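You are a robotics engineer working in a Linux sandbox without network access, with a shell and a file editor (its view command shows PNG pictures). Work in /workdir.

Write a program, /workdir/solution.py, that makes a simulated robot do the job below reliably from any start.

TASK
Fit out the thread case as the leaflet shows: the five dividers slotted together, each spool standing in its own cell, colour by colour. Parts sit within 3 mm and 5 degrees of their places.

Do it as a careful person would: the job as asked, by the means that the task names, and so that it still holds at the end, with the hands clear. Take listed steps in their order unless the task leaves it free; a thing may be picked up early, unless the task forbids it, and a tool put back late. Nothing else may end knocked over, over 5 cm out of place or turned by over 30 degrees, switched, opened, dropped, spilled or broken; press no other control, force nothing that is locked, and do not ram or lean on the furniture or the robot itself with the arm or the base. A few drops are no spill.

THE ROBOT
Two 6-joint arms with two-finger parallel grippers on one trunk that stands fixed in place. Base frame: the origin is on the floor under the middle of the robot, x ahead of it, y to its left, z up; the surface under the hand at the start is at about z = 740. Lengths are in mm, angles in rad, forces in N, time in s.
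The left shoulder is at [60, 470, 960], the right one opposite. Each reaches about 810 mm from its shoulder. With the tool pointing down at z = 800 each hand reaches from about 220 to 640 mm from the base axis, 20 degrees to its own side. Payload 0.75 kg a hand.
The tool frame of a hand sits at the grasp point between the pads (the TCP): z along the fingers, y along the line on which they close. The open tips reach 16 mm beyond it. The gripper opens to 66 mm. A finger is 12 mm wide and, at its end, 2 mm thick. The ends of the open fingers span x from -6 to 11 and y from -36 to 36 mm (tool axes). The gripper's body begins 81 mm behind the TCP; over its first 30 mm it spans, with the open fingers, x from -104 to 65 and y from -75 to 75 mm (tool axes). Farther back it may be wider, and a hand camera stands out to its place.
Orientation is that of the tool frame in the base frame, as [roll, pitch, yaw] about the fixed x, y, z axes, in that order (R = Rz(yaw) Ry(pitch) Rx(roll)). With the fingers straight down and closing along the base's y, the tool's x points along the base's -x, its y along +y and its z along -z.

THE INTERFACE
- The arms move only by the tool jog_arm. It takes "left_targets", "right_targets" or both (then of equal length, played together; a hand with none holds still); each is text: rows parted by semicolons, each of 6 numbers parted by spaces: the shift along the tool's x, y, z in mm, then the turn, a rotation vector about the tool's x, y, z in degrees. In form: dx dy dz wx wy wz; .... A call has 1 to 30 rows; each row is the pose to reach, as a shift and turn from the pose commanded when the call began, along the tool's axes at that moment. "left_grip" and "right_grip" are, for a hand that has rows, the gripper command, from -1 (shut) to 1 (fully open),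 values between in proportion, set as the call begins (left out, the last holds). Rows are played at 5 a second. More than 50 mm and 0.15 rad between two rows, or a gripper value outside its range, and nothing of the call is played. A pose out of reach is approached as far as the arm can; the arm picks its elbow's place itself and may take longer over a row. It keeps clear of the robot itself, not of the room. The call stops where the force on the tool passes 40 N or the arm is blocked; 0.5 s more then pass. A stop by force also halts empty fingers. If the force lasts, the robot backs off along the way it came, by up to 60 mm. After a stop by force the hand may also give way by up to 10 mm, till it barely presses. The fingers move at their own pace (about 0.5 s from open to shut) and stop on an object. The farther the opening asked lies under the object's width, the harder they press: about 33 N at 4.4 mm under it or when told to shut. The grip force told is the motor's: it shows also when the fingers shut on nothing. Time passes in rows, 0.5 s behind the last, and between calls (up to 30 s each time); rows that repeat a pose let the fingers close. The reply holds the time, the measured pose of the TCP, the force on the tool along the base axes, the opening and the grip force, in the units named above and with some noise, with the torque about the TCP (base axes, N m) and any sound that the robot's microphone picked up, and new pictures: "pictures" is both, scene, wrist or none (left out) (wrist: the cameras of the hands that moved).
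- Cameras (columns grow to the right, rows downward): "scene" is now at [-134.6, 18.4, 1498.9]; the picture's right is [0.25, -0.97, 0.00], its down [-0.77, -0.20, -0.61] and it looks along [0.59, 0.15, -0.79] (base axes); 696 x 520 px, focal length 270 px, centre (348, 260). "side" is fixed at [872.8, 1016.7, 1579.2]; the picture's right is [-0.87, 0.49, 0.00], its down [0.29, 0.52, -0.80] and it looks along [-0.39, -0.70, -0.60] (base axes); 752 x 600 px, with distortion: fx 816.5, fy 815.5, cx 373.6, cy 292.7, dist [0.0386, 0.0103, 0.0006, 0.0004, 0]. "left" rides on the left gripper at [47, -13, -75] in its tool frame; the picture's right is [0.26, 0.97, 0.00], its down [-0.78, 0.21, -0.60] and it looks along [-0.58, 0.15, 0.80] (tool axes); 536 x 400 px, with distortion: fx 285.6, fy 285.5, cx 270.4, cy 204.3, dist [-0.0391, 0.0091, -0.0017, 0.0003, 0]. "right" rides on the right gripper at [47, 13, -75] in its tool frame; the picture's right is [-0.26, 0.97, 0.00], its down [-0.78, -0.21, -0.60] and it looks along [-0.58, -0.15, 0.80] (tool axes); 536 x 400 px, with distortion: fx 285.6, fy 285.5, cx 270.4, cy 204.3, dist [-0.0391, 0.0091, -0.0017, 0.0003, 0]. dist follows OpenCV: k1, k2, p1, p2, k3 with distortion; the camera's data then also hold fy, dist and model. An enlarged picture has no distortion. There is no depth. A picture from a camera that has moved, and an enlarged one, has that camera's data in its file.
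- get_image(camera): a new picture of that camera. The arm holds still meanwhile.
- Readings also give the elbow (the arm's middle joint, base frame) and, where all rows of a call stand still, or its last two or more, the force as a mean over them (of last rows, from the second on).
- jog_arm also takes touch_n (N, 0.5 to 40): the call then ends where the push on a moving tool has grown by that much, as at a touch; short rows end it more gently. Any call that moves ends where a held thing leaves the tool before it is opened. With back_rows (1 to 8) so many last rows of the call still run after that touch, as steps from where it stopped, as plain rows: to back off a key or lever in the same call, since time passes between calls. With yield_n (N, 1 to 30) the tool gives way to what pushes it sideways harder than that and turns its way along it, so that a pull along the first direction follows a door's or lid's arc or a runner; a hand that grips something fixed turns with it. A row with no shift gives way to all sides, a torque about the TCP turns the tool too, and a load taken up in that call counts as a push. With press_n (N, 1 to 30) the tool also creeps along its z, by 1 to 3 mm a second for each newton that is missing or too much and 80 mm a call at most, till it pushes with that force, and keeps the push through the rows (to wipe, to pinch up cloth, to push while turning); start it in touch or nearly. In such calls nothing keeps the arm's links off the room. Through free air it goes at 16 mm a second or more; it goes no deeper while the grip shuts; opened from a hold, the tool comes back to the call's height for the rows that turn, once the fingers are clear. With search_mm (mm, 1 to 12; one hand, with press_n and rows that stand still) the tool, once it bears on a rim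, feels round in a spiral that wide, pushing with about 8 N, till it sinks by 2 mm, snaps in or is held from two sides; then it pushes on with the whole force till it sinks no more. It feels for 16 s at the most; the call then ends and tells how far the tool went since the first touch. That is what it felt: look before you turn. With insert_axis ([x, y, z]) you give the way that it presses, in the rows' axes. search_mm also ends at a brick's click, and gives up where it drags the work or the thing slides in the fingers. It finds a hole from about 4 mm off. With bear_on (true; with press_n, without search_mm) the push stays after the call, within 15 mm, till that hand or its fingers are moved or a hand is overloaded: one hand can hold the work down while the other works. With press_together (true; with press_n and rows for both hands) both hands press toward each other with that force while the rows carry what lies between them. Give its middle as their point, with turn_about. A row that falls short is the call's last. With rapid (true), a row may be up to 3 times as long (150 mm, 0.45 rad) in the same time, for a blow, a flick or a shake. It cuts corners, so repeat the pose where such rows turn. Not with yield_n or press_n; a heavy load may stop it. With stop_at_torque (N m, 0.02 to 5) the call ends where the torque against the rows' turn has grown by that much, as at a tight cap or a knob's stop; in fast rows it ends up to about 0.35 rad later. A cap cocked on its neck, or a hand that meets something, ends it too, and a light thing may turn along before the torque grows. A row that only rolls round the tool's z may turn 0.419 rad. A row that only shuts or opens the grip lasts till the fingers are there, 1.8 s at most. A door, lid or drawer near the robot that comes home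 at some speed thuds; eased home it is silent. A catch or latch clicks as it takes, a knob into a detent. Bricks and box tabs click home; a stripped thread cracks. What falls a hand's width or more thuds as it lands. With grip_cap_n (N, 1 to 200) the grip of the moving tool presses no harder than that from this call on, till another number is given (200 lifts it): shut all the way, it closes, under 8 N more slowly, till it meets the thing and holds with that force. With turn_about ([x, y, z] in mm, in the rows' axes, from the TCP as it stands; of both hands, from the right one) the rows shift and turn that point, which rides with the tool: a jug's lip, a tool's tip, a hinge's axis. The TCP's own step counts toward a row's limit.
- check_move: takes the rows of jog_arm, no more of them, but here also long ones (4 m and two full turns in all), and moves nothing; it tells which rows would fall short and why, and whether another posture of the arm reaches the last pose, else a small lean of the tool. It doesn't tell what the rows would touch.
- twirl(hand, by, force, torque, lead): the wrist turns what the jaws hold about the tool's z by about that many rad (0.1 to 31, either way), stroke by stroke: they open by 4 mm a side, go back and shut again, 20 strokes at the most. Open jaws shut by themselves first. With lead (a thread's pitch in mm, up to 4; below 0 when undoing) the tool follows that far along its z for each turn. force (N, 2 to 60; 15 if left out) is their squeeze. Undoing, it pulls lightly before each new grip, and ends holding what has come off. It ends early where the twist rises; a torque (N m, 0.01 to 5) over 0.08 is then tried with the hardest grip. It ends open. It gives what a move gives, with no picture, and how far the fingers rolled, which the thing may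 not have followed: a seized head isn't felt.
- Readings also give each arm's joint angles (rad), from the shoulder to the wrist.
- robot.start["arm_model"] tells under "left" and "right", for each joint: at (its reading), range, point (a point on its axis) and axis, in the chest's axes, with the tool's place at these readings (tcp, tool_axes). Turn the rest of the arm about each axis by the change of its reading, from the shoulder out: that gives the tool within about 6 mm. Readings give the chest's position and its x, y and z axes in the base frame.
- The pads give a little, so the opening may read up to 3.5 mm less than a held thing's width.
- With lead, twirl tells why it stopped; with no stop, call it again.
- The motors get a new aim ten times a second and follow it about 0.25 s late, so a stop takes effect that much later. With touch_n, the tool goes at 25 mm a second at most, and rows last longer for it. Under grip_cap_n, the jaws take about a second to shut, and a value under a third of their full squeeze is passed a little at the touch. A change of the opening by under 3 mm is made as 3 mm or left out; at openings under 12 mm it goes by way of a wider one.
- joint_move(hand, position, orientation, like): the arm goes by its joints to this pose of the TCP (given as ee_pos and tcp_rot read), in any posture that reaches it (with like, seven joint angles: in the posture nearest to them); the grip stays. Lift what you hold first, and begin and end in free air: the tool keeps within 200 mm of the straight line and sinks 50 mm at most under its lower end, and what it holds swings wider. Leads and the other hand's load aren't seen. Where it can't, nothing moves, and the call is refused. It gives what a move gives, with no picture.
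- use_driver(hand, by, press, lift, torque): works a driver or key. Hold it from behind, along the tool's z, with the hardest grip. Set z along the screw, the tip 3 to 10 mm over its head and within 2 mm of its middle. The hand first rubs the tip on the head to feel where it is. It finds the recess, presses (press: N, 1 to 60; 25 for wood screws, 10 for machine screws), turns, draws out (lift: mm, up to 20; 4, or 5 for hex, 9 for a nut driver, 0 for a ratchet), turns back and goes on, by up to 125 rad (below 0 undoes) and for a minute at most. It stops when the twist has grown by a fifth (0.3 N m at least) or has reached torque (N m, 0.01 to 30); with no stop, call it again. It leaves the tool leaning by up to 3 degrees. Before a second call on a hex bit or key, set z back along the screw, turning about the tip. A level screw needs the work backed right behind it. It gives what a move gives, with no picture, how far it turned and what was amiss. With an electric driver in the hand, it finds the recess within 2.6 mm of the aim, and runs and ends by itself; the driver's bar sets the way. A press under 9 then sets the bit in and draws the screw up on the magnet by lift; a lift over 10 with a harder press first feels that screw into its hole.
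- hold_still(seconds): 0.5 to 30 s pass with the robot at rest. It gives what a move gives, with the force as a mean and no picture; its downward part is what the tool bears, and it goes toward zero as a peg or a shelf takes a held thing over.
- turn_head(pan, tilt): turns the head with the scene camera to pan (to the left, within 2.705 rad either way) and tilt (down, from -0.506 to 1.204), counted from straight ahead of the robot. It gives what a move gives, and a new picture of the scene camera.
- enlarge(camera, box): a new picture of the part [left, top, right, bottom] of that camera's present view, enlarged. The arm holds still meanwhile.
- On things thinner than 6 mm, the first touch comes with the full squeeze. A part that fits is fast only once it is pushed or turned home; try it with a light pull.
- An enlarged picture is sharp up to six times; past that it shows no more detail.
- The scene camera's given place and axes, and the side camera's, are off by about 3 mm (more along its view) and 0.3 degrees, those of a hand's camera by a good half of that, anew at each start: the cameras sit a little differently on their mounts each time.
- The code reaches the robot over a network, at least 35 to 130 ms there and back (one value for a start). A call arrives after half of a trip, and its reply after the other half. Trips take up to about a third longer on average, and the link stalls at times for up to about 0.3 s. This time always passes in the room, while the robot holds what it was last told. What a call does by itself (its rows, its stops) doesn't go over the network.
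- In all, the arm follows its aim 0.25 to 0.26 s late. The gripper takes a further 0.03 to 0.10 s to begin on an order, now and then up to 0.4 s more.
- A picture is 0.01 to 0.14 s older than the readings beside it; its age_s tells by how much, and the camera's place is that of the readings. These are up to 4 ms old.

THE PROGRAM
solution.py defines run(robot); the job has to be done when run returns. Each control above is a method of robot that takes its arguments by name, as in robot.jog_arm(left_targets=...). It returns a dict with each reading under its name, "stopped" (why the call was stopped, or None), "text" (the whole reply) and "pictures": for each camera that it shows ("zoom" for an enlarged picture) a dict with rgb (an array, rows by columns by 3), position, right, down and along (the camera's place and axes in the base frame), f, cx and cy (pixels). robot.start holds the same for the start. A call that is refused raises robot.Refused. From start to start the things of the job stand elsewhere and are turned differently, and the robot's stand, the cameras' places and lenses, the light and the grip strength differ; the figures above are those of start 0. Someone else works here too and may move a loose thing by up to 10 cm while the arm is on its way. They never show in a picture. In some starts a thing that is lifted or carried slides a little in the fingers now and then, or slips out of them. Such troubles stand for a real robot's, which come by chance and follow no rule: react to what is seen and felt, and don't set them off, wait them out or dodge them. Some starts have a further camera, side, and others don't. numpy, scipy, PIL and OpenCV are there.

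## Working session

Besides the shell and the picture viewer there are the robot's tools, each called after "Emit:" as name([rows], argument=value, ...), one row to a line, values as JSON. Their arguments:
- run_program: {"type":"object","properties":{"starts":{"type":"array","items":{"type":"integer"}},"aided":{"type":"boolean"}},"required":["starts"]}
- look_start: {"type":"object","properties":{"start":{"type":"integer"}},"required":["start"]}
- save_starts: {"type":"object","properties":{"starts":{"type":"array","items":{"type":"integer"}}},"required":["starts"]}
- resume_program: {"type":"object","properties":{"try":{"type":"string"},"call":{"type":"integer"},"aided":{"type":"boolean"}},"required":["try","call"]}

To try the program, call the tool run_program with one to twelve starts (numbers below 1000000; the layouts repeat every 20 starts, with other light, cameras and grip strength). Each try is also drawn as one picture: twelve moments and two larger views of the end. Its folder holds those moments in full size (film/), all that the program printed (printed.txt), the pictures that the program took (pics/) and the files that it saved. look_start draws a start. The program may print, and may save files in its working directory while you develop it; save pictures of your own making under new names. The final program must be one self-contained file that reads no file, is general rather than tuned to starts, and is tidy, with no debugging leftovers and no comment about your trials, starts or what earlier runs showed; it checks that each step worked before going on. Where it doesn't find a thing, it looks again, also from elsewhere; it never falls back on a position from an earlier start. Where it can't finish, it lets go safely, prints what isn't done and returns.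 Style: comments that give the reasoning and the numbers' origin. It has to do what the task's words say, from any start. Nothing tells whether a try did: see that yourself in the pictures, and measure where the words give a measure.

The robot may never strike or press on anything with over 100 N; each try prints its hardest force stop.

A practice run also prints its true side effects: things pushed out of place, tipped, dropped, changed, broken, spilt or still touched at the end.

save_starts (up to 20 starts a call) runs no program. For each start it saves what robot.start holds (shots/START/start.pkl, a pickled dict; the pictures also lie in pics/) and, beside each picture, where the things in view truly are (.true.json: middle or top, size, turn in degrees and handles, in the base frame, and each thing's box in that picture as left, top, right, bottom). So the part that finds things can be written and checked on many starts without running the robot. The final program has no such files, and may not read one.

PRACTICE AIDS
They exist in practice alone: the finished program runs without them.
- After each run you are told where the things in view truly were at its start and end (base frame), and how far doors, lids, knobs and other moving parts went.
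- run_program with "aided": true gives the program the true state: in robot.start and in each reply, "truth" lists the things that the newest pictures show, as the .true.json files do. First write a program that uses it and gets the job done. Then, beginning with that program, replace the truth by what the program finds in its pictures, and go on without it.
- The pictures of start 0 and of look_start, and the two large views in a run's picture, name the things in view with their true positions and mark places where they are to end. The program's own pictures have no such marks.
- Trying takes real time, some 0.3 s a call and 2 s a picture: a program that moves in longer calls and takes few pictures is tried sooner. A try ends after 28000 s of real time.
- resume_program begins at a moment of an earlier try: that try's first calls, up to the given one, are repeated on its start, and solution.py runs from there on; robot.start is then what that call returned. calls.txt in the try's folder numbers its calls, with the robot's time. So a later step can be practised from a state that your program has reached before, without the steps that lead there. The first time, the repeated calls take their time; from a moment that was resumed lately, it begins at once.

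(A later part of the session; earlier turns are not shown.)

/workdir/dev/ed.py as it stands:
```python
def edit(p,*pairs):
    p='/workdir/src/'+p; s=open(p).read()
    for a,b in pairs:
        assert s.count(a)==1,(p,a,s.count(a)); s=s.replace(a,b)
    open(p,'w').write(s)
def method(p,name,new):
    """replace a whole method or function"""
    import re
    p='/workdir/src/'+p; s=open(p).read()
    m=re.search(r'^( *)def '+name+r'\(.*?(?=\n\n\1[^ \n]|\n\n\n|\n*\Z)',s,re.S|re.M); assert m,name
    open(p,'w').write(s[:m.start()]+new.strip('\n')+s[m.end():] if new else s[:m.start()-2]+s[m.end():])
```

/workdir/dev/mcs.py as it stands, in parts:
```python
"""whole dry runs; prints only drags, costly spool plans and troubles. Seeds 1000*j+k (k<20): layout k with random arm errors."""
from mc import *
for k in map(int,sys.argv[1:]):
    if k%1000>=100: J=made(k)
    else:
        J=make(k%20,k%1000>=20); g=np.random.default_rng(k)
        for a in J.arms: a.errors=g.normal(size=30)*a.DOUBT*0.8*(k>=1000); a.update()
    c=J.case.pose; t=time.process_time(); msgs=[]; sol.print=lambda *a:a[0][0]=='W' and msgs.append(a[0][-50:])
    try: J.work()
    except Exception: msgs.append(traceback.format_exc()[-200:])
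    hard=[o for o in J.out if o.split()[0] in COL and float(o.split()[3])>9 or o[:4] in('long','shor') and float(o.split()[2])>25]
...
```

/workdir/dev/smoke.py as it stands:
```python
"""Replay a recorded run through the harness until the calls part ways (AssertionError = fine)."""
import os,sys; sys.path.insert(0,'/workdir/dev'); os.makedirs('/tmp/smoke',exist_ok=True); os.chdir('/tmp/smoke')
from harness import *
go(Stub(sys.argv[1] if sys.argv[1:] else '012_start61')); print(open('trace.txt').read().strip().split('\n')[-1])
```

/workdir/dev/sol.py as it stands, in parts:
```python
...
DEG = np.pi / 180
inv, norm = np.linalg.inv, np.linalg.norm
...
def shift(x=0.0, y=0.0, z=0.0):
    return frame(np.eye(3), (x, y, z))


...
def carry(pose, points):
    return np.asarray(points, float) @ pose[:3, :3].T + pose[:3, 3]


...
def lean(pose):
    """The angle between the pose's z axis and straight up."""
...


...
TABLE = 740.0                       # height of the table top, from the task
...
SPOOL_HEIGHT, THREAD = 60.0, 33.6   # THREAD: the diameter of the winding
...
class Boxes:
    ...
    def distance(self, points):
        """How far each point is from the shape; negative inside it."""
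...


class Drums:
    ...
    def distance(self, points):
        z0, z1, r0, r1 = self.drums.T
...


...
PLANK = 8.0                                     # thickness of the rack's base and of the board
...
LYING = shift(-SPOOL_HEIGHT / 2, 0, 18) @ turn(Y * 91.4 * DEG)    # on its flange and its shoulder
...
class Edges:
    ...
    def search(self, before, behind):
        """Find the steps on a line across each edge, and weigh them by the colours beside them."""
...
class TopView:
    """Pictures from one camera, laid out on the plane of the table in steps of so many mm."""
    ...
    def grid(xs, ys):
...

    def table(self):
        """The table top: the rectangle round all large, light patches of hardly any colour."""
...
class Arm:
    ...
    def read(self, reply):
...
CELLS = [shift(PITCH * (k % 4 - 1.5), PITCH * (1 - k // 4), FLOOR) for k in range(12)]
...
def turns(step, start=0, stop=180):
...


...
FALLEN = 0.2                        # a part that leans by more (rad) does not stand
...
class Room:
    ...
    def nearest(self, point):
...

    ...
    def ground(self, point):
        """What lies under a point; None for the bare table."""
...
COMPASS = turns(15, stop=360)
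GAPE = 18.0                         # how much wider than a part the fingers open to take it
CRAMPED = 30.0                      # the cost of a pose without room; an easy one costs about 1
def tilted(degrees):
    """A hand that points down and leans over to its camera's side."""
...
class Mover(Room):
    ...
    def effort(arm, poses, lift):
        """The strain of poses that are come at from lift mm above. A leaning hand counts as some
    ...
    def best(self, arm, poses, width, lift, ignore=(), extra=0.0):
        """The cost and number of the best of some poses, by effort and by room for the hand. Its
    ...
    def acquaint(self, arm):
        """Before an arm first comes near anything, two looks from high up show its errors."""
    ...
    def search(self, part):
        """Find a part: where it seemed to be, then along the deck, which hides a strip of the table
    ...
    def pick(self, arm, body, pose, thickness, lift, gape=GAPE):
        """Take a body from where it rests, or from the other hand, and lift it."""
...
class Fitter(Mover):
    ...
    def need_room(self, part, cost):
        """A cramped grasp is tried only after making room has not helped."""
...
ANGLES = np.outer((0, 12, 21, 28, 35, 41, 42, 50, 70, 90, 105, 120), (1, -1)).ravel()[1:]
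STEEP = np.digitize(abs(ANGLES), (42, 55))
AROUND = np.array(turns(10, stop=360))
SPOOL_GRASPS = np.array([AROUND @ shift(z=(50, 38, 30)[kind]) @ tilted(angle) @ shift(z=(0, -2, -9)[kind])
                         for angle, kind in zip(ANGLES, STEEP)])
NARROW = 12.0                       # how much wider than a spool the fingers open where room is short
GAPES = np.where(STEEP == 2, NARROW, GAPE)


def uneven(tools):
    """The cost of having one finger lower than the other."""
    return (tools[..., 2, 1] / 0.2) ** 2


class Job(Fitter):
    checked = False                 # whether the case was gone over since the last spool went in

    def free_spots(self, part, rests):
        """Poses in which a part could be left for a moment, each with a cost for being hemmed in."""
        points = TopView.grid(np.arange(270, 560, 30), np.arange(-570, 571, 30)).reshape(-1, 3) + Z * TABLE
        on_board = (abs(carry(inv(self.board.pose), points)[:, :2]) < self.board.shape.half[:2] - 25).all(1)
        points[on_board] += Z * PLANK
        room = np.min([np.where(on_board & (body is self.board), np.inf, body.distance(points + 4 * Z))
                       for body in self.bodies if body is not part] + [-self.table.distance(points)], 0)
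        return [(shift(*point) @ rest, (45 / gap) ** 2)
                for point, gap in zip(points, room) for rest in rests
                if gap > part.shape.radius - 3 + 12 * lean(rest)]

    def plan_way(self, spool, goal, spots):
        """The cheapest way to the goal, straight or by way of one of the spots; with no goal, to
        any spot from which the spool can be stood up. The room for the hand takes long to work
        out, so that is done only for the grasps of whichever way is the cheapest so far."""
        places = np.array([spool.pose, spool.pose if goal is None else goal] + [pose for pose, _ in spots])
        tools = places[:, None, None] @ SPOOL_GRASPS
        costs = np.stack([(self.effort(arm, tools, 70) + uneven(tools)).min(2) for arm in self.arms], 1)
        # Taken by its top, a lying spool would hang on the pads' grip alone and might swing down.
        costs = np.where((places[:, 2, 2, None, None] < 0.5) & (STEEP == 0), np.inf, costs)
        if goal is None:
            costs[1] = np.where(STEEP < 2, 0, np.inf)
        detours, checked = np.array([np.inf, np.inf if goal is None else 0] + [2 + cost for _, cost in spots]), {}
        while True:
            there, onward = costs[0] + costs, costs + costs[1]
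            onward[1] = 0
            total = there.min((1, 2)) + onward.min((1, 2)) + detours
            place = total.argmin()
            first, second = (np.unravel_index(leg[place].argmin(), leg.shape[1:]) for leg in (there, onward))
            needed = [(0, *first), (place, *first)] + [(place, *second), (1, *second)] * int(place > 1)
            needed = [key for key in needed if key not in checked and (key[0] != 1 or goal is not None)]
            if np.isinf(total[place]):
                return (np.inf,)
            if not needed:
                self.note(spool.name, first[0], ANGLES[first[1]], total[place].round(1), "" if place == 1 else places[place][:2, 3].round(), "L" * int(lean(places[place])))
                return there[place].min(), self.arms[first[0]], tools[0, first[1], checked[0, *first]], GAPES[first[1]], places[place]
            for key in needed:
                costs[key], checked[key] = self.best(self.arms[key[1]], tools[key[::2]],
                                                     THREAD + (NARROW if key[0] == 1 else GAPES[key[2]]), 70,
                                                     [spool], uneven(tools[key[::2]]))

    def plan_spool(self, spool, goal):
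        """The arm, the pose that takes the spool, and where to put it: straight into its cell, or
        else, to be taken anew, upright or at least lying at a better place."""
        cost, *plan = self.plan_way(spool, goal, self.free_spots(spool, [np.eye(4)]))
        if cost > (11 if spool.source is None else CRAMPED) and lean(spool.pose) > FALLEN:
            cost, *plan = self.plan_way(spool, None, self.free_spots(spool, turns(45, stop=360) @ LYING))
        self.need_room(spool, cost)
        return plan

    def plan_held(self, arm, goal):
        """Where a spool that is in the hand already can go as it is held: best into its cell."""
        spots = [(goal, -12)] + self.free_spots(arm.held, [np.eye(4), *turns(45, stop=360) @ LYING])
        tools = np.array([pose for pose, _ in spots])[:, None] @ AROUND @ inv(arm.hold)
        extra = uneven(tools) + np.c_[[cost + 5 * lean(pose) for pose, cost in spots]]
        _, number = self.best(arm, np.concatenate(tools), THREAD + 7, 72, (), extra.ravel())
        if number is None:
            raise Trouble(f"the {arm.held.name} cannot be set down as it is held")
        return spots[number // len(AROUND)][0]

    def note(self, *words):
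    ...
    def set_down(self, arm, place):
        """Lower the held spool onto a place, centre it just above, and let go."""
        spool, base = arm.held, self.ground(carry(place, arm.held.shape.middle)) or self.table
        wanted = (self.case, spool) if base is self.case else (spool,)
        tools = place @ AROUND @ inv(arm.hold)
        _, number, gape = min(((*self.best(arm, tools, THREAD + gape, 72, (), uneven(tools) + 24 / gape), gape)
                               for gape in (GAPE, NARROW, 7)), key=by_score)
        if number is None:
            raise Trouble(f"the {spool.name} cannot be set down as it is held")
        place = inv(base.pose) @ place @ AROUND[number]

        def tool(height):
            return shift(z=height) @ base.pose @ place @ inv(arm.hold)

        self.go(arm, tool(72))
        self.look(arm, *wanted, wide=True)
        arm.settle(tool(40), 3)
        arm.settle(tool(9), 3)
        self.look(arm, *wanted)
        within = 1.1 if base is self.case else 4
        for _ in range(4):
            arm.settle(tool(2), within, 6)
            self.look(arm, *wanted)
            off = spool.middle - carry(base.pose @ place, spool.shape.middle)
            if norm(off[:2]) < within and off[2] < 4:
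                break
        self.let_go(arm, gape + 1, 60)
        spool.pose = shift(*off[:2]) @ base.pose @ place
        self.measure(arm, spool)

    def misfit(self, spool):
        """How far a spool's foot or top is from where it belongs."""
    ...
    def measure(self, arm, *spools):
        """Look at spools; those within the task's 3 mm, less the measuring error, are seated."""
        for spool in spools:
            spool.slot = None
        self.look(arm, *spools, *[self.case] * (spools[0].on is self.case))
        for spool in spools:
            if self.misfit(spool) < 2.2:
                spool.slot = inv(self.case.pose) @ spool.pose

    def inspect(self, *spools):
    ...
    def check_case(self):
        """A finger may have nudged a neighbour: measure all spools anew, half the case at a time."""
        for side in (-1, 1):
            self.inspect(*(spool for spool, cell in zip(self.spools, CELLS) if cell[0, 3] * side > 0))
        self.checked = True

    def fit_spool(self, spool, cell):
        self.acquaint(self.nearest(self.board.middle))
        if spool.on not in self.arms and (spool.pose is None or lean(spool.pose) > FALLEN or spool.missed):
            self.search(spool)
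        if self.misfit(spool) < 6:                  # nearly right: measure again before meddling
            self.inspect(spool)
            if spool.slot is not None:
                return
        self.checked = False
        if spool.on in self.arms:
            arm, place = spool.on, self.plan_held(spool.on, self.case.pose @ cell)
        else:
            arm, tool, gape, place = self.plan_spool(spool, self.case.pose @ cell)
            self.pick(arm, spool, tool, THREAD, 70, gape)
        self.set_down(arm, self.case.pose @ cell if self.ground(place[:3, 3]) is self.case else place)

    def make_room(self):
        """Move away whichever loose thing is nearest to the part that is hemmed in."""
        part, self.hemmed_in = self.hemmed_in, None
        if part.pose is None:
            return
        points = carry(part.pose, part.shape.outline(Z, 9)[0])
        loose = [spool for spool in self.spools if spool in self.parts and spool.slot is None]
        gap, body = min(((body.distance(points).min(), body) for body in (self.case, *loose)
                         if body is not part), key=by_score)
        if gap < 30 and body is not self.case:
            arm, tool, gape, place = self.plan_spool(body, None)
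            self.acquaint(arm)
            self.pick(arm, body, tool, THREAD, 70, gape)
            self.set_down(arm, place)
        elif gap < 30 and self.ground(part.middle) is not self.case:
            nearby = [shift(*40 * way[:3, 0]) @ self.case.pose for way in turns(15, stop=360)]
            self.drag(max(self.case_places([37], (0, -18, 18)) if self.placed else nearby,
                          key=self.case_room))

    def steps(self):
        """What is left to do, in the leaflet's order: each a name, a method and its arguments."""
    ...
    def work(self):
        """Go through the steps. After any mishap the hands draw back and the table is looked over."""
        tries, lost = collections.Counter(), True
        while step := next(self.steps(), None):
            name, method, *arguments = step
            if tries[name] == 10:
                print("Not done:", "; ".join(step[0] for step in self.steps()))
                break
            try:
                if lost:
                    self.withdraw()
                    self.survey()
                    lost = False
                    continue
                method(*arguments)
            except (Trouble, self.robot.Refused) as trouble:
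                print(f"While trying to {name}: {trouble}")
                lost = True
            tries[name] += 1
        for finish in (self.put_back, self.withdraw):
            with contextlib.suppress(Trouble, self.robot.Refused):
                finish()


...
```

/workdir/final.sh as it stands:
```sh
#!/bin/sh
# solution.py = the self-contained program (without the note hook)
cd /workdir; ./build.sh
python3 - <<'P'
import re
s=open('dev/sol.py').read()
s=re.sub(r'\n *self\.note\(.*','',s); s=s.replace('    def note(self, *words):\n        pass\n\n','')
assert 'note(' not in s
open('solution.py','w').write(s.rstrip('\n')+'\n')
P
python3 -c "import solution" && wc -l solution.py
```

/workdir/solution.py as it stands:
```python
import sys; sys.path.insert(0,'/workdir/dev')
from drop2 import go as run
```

```bash
cd /workdir; cat > /tmp/e1.py <<'EOF'
import sys; sys.path.insert(0,'/workdir/dev')
from ed import *
edit('h_job.py',('''STEEP = np.digitize(abs(ANGLES), (42, 55))
''','''KINDS = np.digitize(abs(ANGLES), (42, 55))
ABOVE, ASLANT, SIDE = range(3)
'''),('''SPOOL_GRASPS = np.array([AROUND @ shift(z=(50, 38, 30)[kind]) @ tilted(angle) @ shift(z=(0, -2, -9)[kind])
                         for angle, kind in zip(ANGLES, STEEP)])
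NARROW = 12.0                       # how much wider than a spool the fingers open where room is short
GAPES = np.where(STEEP == 2, NARROW, GAPE)
''','''SPOOL_GRASPS = np.array([AROUND @ shift(z=(50, 38, 30)[kind]) @ tilted(angle)
                         @ shift(z=(0, -2, -9)[kind]) for angle, kind in zip(ANGLES, KINDS)])
NARROW = 12.0                       # the fingers' gape where room is short
GAPES = np.where(KINDS == SIDE, NARROW, GAPE)
UPRIGHT, LAID = [np.eye(4)], list(turns(45, stop=360) @ LYING)
LIFT = 72.0                         # a spool's foot then clears the tops of the others by 12 mm
SEATED = 2.2                        # the task's 3 mm, less what a measurement may be off by

# The next move with a spool: who takes it, how, and where it goes.
Move = collections.namedtuple("Move", "cost arm tool gape place", defaults=[None] * 4)
'''),('''class Job(Fitter):
''','''class Job(Fitter):
    """Stands the spools in their cells, and sees the steps through in their order."""

'''),('''[np.eye(4), *turns(45, stop=360) @ LYING])''','UPRIGHT + LAID)'),('THREAD + 7, 72,','THREAD + 7, LIFT,'),
('''        _, number, gape = min(((*self.best(arm, tools, THREAD + gape, 72, (), uneven(tools) + 24 / gape), gape)
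                               for gape in (GAPE, NARROW, 7)), key=by_score)
''','''        plans = [(*self.best(arm, tools, THREAD + gape, LIFT, (), uneven(tools) + 24 / gape), gape)
                 for gape in (GAPE, NARROW, 7)]
        _, number, gape = min(plans, key=by_score)
'''),('tool(72)','tool(LIFT)'),('''those within the task's 3 mm, less the measuring error, are seated."""''','''those that are near enough to their places count as seated."""'''),
('< 2.2:','< SEATED:'),('measure all spools anew, half the case at a time.','measure all spools anew, six at a time.'),
('''            self.inspect(*(spool for spool, cell in zip(self.spools, CELLS) if cell[0, 3] * side > 0))
''','''            self.inspect(*(one for one, cell in zip(self.spools, CELLS) if cell[0, 3] * side > 0))
'''),('''            arm, tool, gape, place = self.plan_spool(body, None)
            self.acquaint(arm)
            self.pick(arm, body, tool, THREAD, 70, gape)
''','''            _, arm, tool, gape, place = self.plan_spool(body, None)
            self.acquaint(arm)
            self.pick(arm, body, tool, THREAD, LIFT, gape)
'''),('for way in turns(15, stop=360)]','for way in COMPASS]'),
('''"""Go through the steps. After any mishap the hands draw back and the table is looked over."""''','''"""Go through the steps, with ten tries for each; after a mishap, look the table over."""'''))
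method('h_job.py','note','')
method('h_job.py','free_spots','''
    def free_spots(self, part, rests):
        """Poses in which a part could be left for a moment, each with a cost for lack of room."""
        points = TopView.grid(np.arange(270, 560, 30), np.arange(-570, 571, 30)).reshape(-1, 3)
        inset = self.board.shape.half - abs(carry(inv(self.board.pose), points))
        on_board = (inset[:, :2] > 25).all(1)
        points[:, 2] = TABLE + PLANK * on_board
        gaps = [np.where(on_board & (body is self.board), np.inf, body.distance(points + 4 * Z))
                for body in self.bodies if body is not part]
        room = np.min(gaps + [-self.table.distance(points)], 0)
        return [(shift(*point) @ rest, (45 / gap) ** 2)
                for point, gap in zip(points, room) for rest in rests
                if gap > part.shape.radius - 3 + 12 * lean(rest)]
''')
method('h_job.py','plan_way','''
    def plan_way(self, spool, goal, spots):
        """The first move of the cheapest way to the goal, straight or by way of one of the spots;
        with no goal, to any spot from which the spool can be stood up. The room for the hand takes
        long to work out, so that is done only for whichever way is the cheapest so far."""
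        start, end = 0, 1
        places = np.array([spool.pose, np.eye(4) if goal is None else goal, *(p for p, _ in spots)])
        detours = np.array([np.inf, 0] + [2 + cost for _, cost in spots])
        tools = places[:, None, None] @ SPOOL_GRASPS
        # Both of these go by place, arm and grasp: the cost, and the best side to come from.
        costs = np.stack([(self.effort(arm, tools, LIFT) + uneven(tools)).min(2)
                          for arm in self.arms], 1)
        sides = {}
        # Taken by its top, a lying spool would hang on the pads' grip alone and might swing down.
        costs = np.where((places[:, 2, 2, None, None] < 0.5) & (KINDS == ABOVE), np.inf, costs)
        if goal is None:
            costs[end], detours[end] = np.where(KINDS == SIDE, np.inf, 0), np.inf
            sides = {(end, *key): None for key in np.ndindex(costs[end].shape)}
        while True:
            there, onward = costs[start] + costs, costs + costs[end]
            onward[end] = 0
            total = there.min((1, 2)) + onward.min((1, 2)) + detours
            via = total.argmin()
            if np.isinf(total[via]):
                return Move(np.inf)
            first, second = (divmod(leg[via].argmin(), len(ANGLES)) for leg in (there, onward))
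            needed = {(start, *first), (via, *first)}
            needed |= set() if via == end else {(via, *second), (end, *second)}
            if needed <= sides.keys():
                arm, grasp = first
                tool = tools[start, grasp, sides[start, arm, grasp]]
                return Move(there[via].min(), self.arms[arm], tool, GAPES[grasp], places[via])
            for key in needed - sides.keys():
                place, arm, grasp = key
                width = THREAD + (NARROW if place == end else GAPES[grasp])
                costs[key], sides[key] = self.best(self.arms[arm], tools[place, grasp], width, LIFT,
                                                   [spool], uneven(tools[place, grasp]))
''')
method('h_job.py','plan_spool','''
    def plan_spool(self, spool, goal):
        """The next move with a spool: straight into its cell, or else, to be taken anew, upright
        or at least lying at a better place."""
        move = self.plan_way(spool, goal, self.free_spots(spool, UPRIGHT))
        if move.cost > (11 if spool.source is None else CRAMPED) and lean(spool.pose) > FALLEN:
            move = self.plan_way(spool, None, self.free_spots(spool, LAID))
        self.need_room(spool, move.cost)
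        return move
''')
method('h_job.py','fit_spool','''
    def fit_spool(self, spool, cell):
        """Bring a spool one move nearer to its cell."""
        self.acquaint(self.nearest(self.board.middle))
        unsure = spool.pose is None or lean(spool.pose) > FALLEN or spool.missed
        if unsure and spool.on not in self.arms:
            self.search(spool)
        if self.misfit(spool) < 6:                  # nearly right: measure again before meddling
            self.inspect(spool)
            if spool.slot is not None:
                return
        self.checked = False
        if spool.on in self.arms:
            arm, place = spool.on, self.plan_held(spool.on, self.case.pose @ cell)
        else:
            _, arm, tool, gape, place = self.plan_spool(spool, self.case.pose @ cell)
            self.pick(arm, spool, tool, THREAD, LIFT, gape)
        into_case = self.ground(place[:3, 3]) is self.case
        self.set_down(arm, self.case.pose @ cell if into_case else place)
''')
EOF
python3 /tmp/e1.py; ./build.sh; awk 'length>100{print FILENAME":"FNR": "$0}' src/*.py; cat >> dev/util.py <<'EOF'

_plan_way=Job.plan_way
def plan_way(s,spool,goal,spots):
    m=_plan_way(s,spool,goal,spots)
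    if m.arm and hasattr(s,'note'):
        L=inv(spool.pose)@m.tool
        s.note(spool.name,s.arms.index(m.arm),round(np.arctan2(-L[2,0],-L[2,2])/DEG),m.cost.round(1),'' if goal is not None and np.allclose(goal,m.place) else m.place[:2,3].round(),'L'*int(lean(m.place)))
    return m
Job.plan_way=plan_way
EOF
printf '#!/bin/sh\ncd /workdir; ./build.sh; python3 -c "open(\x27solution.py\x27,\x27w\x27).write(open(\x27dev/sol.py\x27).read().rstrip()+chr(10))"; python3 -c "import solution" && wc -l solution.py\n' > final.sh; cat build.sh; python3 dev/smoke.py | tail -2; cd dev; (timeout 500 python3 mcs.py 0 3 7 8 9 10 > o1 2>&1 &  timeout 500 python3 mcs.py 13 14 15 16 18 4 > o2 2>&1; wait); cat o1 o2 | cut -c1-300
```

```text
#!/bin/sh
cd /workdir; cat src/*.py > dev/sol.py
AssertionError((29, 'jog_arm', 'enlarge'))
[28] END t=52 cpu 8 real 7 offs 76.4 137.6 152.9
0 [416.  70.] 38 end [0. 0. 0.] moves 19  
3 [483.  58.] 59 end [-15.  -0.   0.] moves 21 blue 1 50 13.4 [270. -60.] 
7 [ 423. -130.] -99 end [-13.   7.   0.] moves 16  
8 [483. -40.] 60 end [-13.   8.   9.] moves 15  
9 [443. -23.] -15 end [-11.  11.   0.] moves 15  
10 [383. -14.] -174 end [0. 0. 0.] moves 16 blue 1 -105 9.6 [ 489. -501.] L 
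13 [344. -79.] -8 end [ 0. 15.  0.] moves 16  
14 [513. -50.] -179 end [-27.   7.   9.] moves 14  
15 [395. -57.] -174 end [-8. 13.  0.] moves 14  
16 [368. -10.] 31 end [ -9.  16. -12.] moves 13  
18 [455.  16.] -94 end [-23.  23.   0.] moves 17  
4 [560. -29.] -99 end [-36. -10.  -0.] moves 15  
```

```bash
cd /workdir; ./final.sh; python3 -m pyflakes solution.py 2>&1 | head; python3 - <<'EOF'
import ast,re
s=open('/workdir/solution.py').read(); t=ast.parse(s)
names=set()
for n in ast.walk(t):
    if isinstance(n,(ast.FunctionDef,ast.ClassDef)): names.add(n.name)
for n in t.body:
    if isinstance(n,ast.Assign):
        for x in ast.walk(n.targets[0]):
            if isinstance(x,ast.Name): names.add(x.id)
print('unused',[n for n in names if len(re.findall(r'\b'+n+r'\b',s))<2])
import builtins,symtable
import solution
def walk(tb):
    for sym in tb.get_symbols():
        if sym.is_global() and sym.is_referenced() and not hasattr(solution,sym.get_name()) and not hasattr(builtins,sym.get_name()): print('undefined',sym.get_name())
    for c in tb.get_children(): walk(c)
walk(symtable.symtable(s,'s','exec'))
print(re.findall(r'\n\n\n\n',s), [i+1 for i,l in enumerate(s.split('\n')) if l!=l.rstrip()])
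EOF
cd dev; cat t_find.py | head -40; free -m
```

```text
2106 solution.py
python3.13: No module named pyflakes
unused ['ASLANT', 'run']
undefined number
undefined name
undefined y
undefined x
undefined k
undefined yaw
undefined roll
undefined height
undefined angle
undefined kind
[] []
from util import *
import types
for k in map(int,sys.argv[1:]):
    L=load(SURVEY[k]); r=L[0][3]; R=Room(types.SimpleNamespace(start=full(r)))
    for a in R.arms: a.read(L[3][3])
    P=[R.hide_arms(Picture(pic(L[n][3]),R.balance['scene'])) for n in (3,7,5,4,6)]
    t=time.time(); R.table=TopView(P[:1],8).table(); R.surround=Body('surround',surround_shape(*R.table.shape.half[:2]),R.table.pose); out=[]
    D=thing(r,'divider'); S=thing(r,'spool')
    truth={'case':case_T(r),'rack':shift(*np.mean([t['centre'] for t in D],0))@turn(Z*D[0]['yaw']*DEG),'board':shift(*(np.array(S[0]['centre'])+S[3]['centre'])/2)@turn(Z*(S[0]['yaw']+90)*DEG)}
    try: R.find_furniture(P[1:])
    except Trouble as e: print(k,e); continue
    for n in truth:
        e=tw(getattr(R,n).pose,truth[n]); out+=[np.r_[e[:2],(e[5]+90)%180-90].round()]
    t1=time.time()-t; R.find_spools(P[4:]); t2=time.time()-t
    print(k,*out,np.array([R.test(b,P[1:],2) for b in (R.case,R.rack,R.board,R.leaflet)]),round(t1,1),round(t2,1))
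    print('    ',' '.join('-' if s.pose is None else '%.0f%s'%(100*R.test(s,P[4:],2),'L'*int(lean(s.pose)>1))+('/%.0f'%norm(s.middle-S[i]['centre']) if i<10 else '') for i,s in enumerate(R.spools)))
               total        used        free      shared  buff/cache   available
Mem:            3984         421        3467          13         356        3563
Swap:              0           0           0
```

```bash
cd /workdir/dev; (timeout 570 python3 t_find.py 0 1 2 3 4 5 6 7 8 9 > o1 2>&1 &  timeout 570 python3 t_find.py 10 11 12 13 14 15 16 17 18 19 > o2 2>&1; wait); cat o1 o2 | grep '^  ' | cat -n | cut -c1-120; grep -c . o1 o2
```

```text
     1	     93/5 93/5 89/6 93/5 94/6 88L/6 93/5 91/5 95/5 84/5 90 95
     2	     90/5 89/4 89/6 93/5 83/6 95/5 93/5 87/5 92/5 81/4 90 90
     3	     94/3 88/3 91/3 90/2 92/4 95/2 93/2 86/3 92/2 82/3 90 92
     4	     92/4 92/3 83/5 93/4 92/5 82L/4 95/4 83/5 92/4 79/4 92 95
     5	     94/8 90/7 88/7 93/7 87/9 94/6 92/7 92/8 94/6 84/6 89 91
     6	     93/5 89/4 91/6 95/5 82/8 93/4 93/5 93/6 92/5 83/5 92 90
     7	     93/2 90/2 90/3 95/2 92/3 88/3 90/2 95/3 95/3 79/3 87 92
     8	     95/4 - 87/3 93/3 93/4 88/3 92/4 88/3 93/3 65/3 64L 84
     9	     95/9 92L/11 91/8 93/9 88/11 92/8 88/10 91/10 87/8 77/8 92 94
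    10	     93/4 89/3 93L/6 93/4 93/4 90/3 93/3 91/4 88/4 74/4 84 88L
    11	     95/5 92/4 89/4 92/5 89L/5 92L/4 94/4 93/5 91/4 85/4 87 95
    12	     90/8 89/8 87/7 89/7 85/8 95/6 92/8 95/8 89/7 78/7 91 93
    13	     94/14 89/13 89/15 91/14 80/16 90/13 95/14 90/14 92/13 78/14 88 91
    14	     92/4 - 93L/4 92/4 83/5 93/3 95/4 86/6 92/3 75/4 92 95
    15	     94/8 92/7 93/8 93/8 80/10 95/8 93/8 94/8 91/8 73/8 90 88L
    16	     93/2 81L/3 93/4 93/2 89/2 90/2 95/1 89/3 93/2 80/3 94 91
    17	     90/2 90/3 92/2 94/3 85/3 84/3 93/3 87/2 88/2 83/2 89 94L
    18	     93/5 88/5 90/5 88/5 89/5 88/4 92/6 90/5 95/5 77/5 89 91
    19	     91/9 92/8 94L/11 88/8 90/12 93/8 90/8 85/10 89/8 67L/16 84 87
    20	     93/5 90/4 90/5 94/5 86/4 88/5 94/4 91/5 88/5 80/5 90 95
o1:20
o2:20
```

```bash
cd /workdir; ./final.sh; cp solution.py dev/sol_019.py; cat dev/sc2.py
```

```text
2106 solution.py
"""sc2.py: lines on stdin 'start cx cy yaw  10 divider xy  20 spool xy' -> true errors"""
from score import *
for l in sys.stdin:
    v=np.array(l.split(),float); assert len(v)==34,len(v)
    D=v[4:14].reshape(5,2); S=v[14:].reshape(10,2); C=casepose(v[1:3],v[3],D)
    print(int(v[0]),'div %.1f'%max(min(norm(carry(C,s[:3,3])[:2]-d) for s in SLOTS) for d in D),'spools',' '.join('%.1f'%norm(carry(C,c[:3,3])[:2]-s) for c,s in zip(CELLS,S)))
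```

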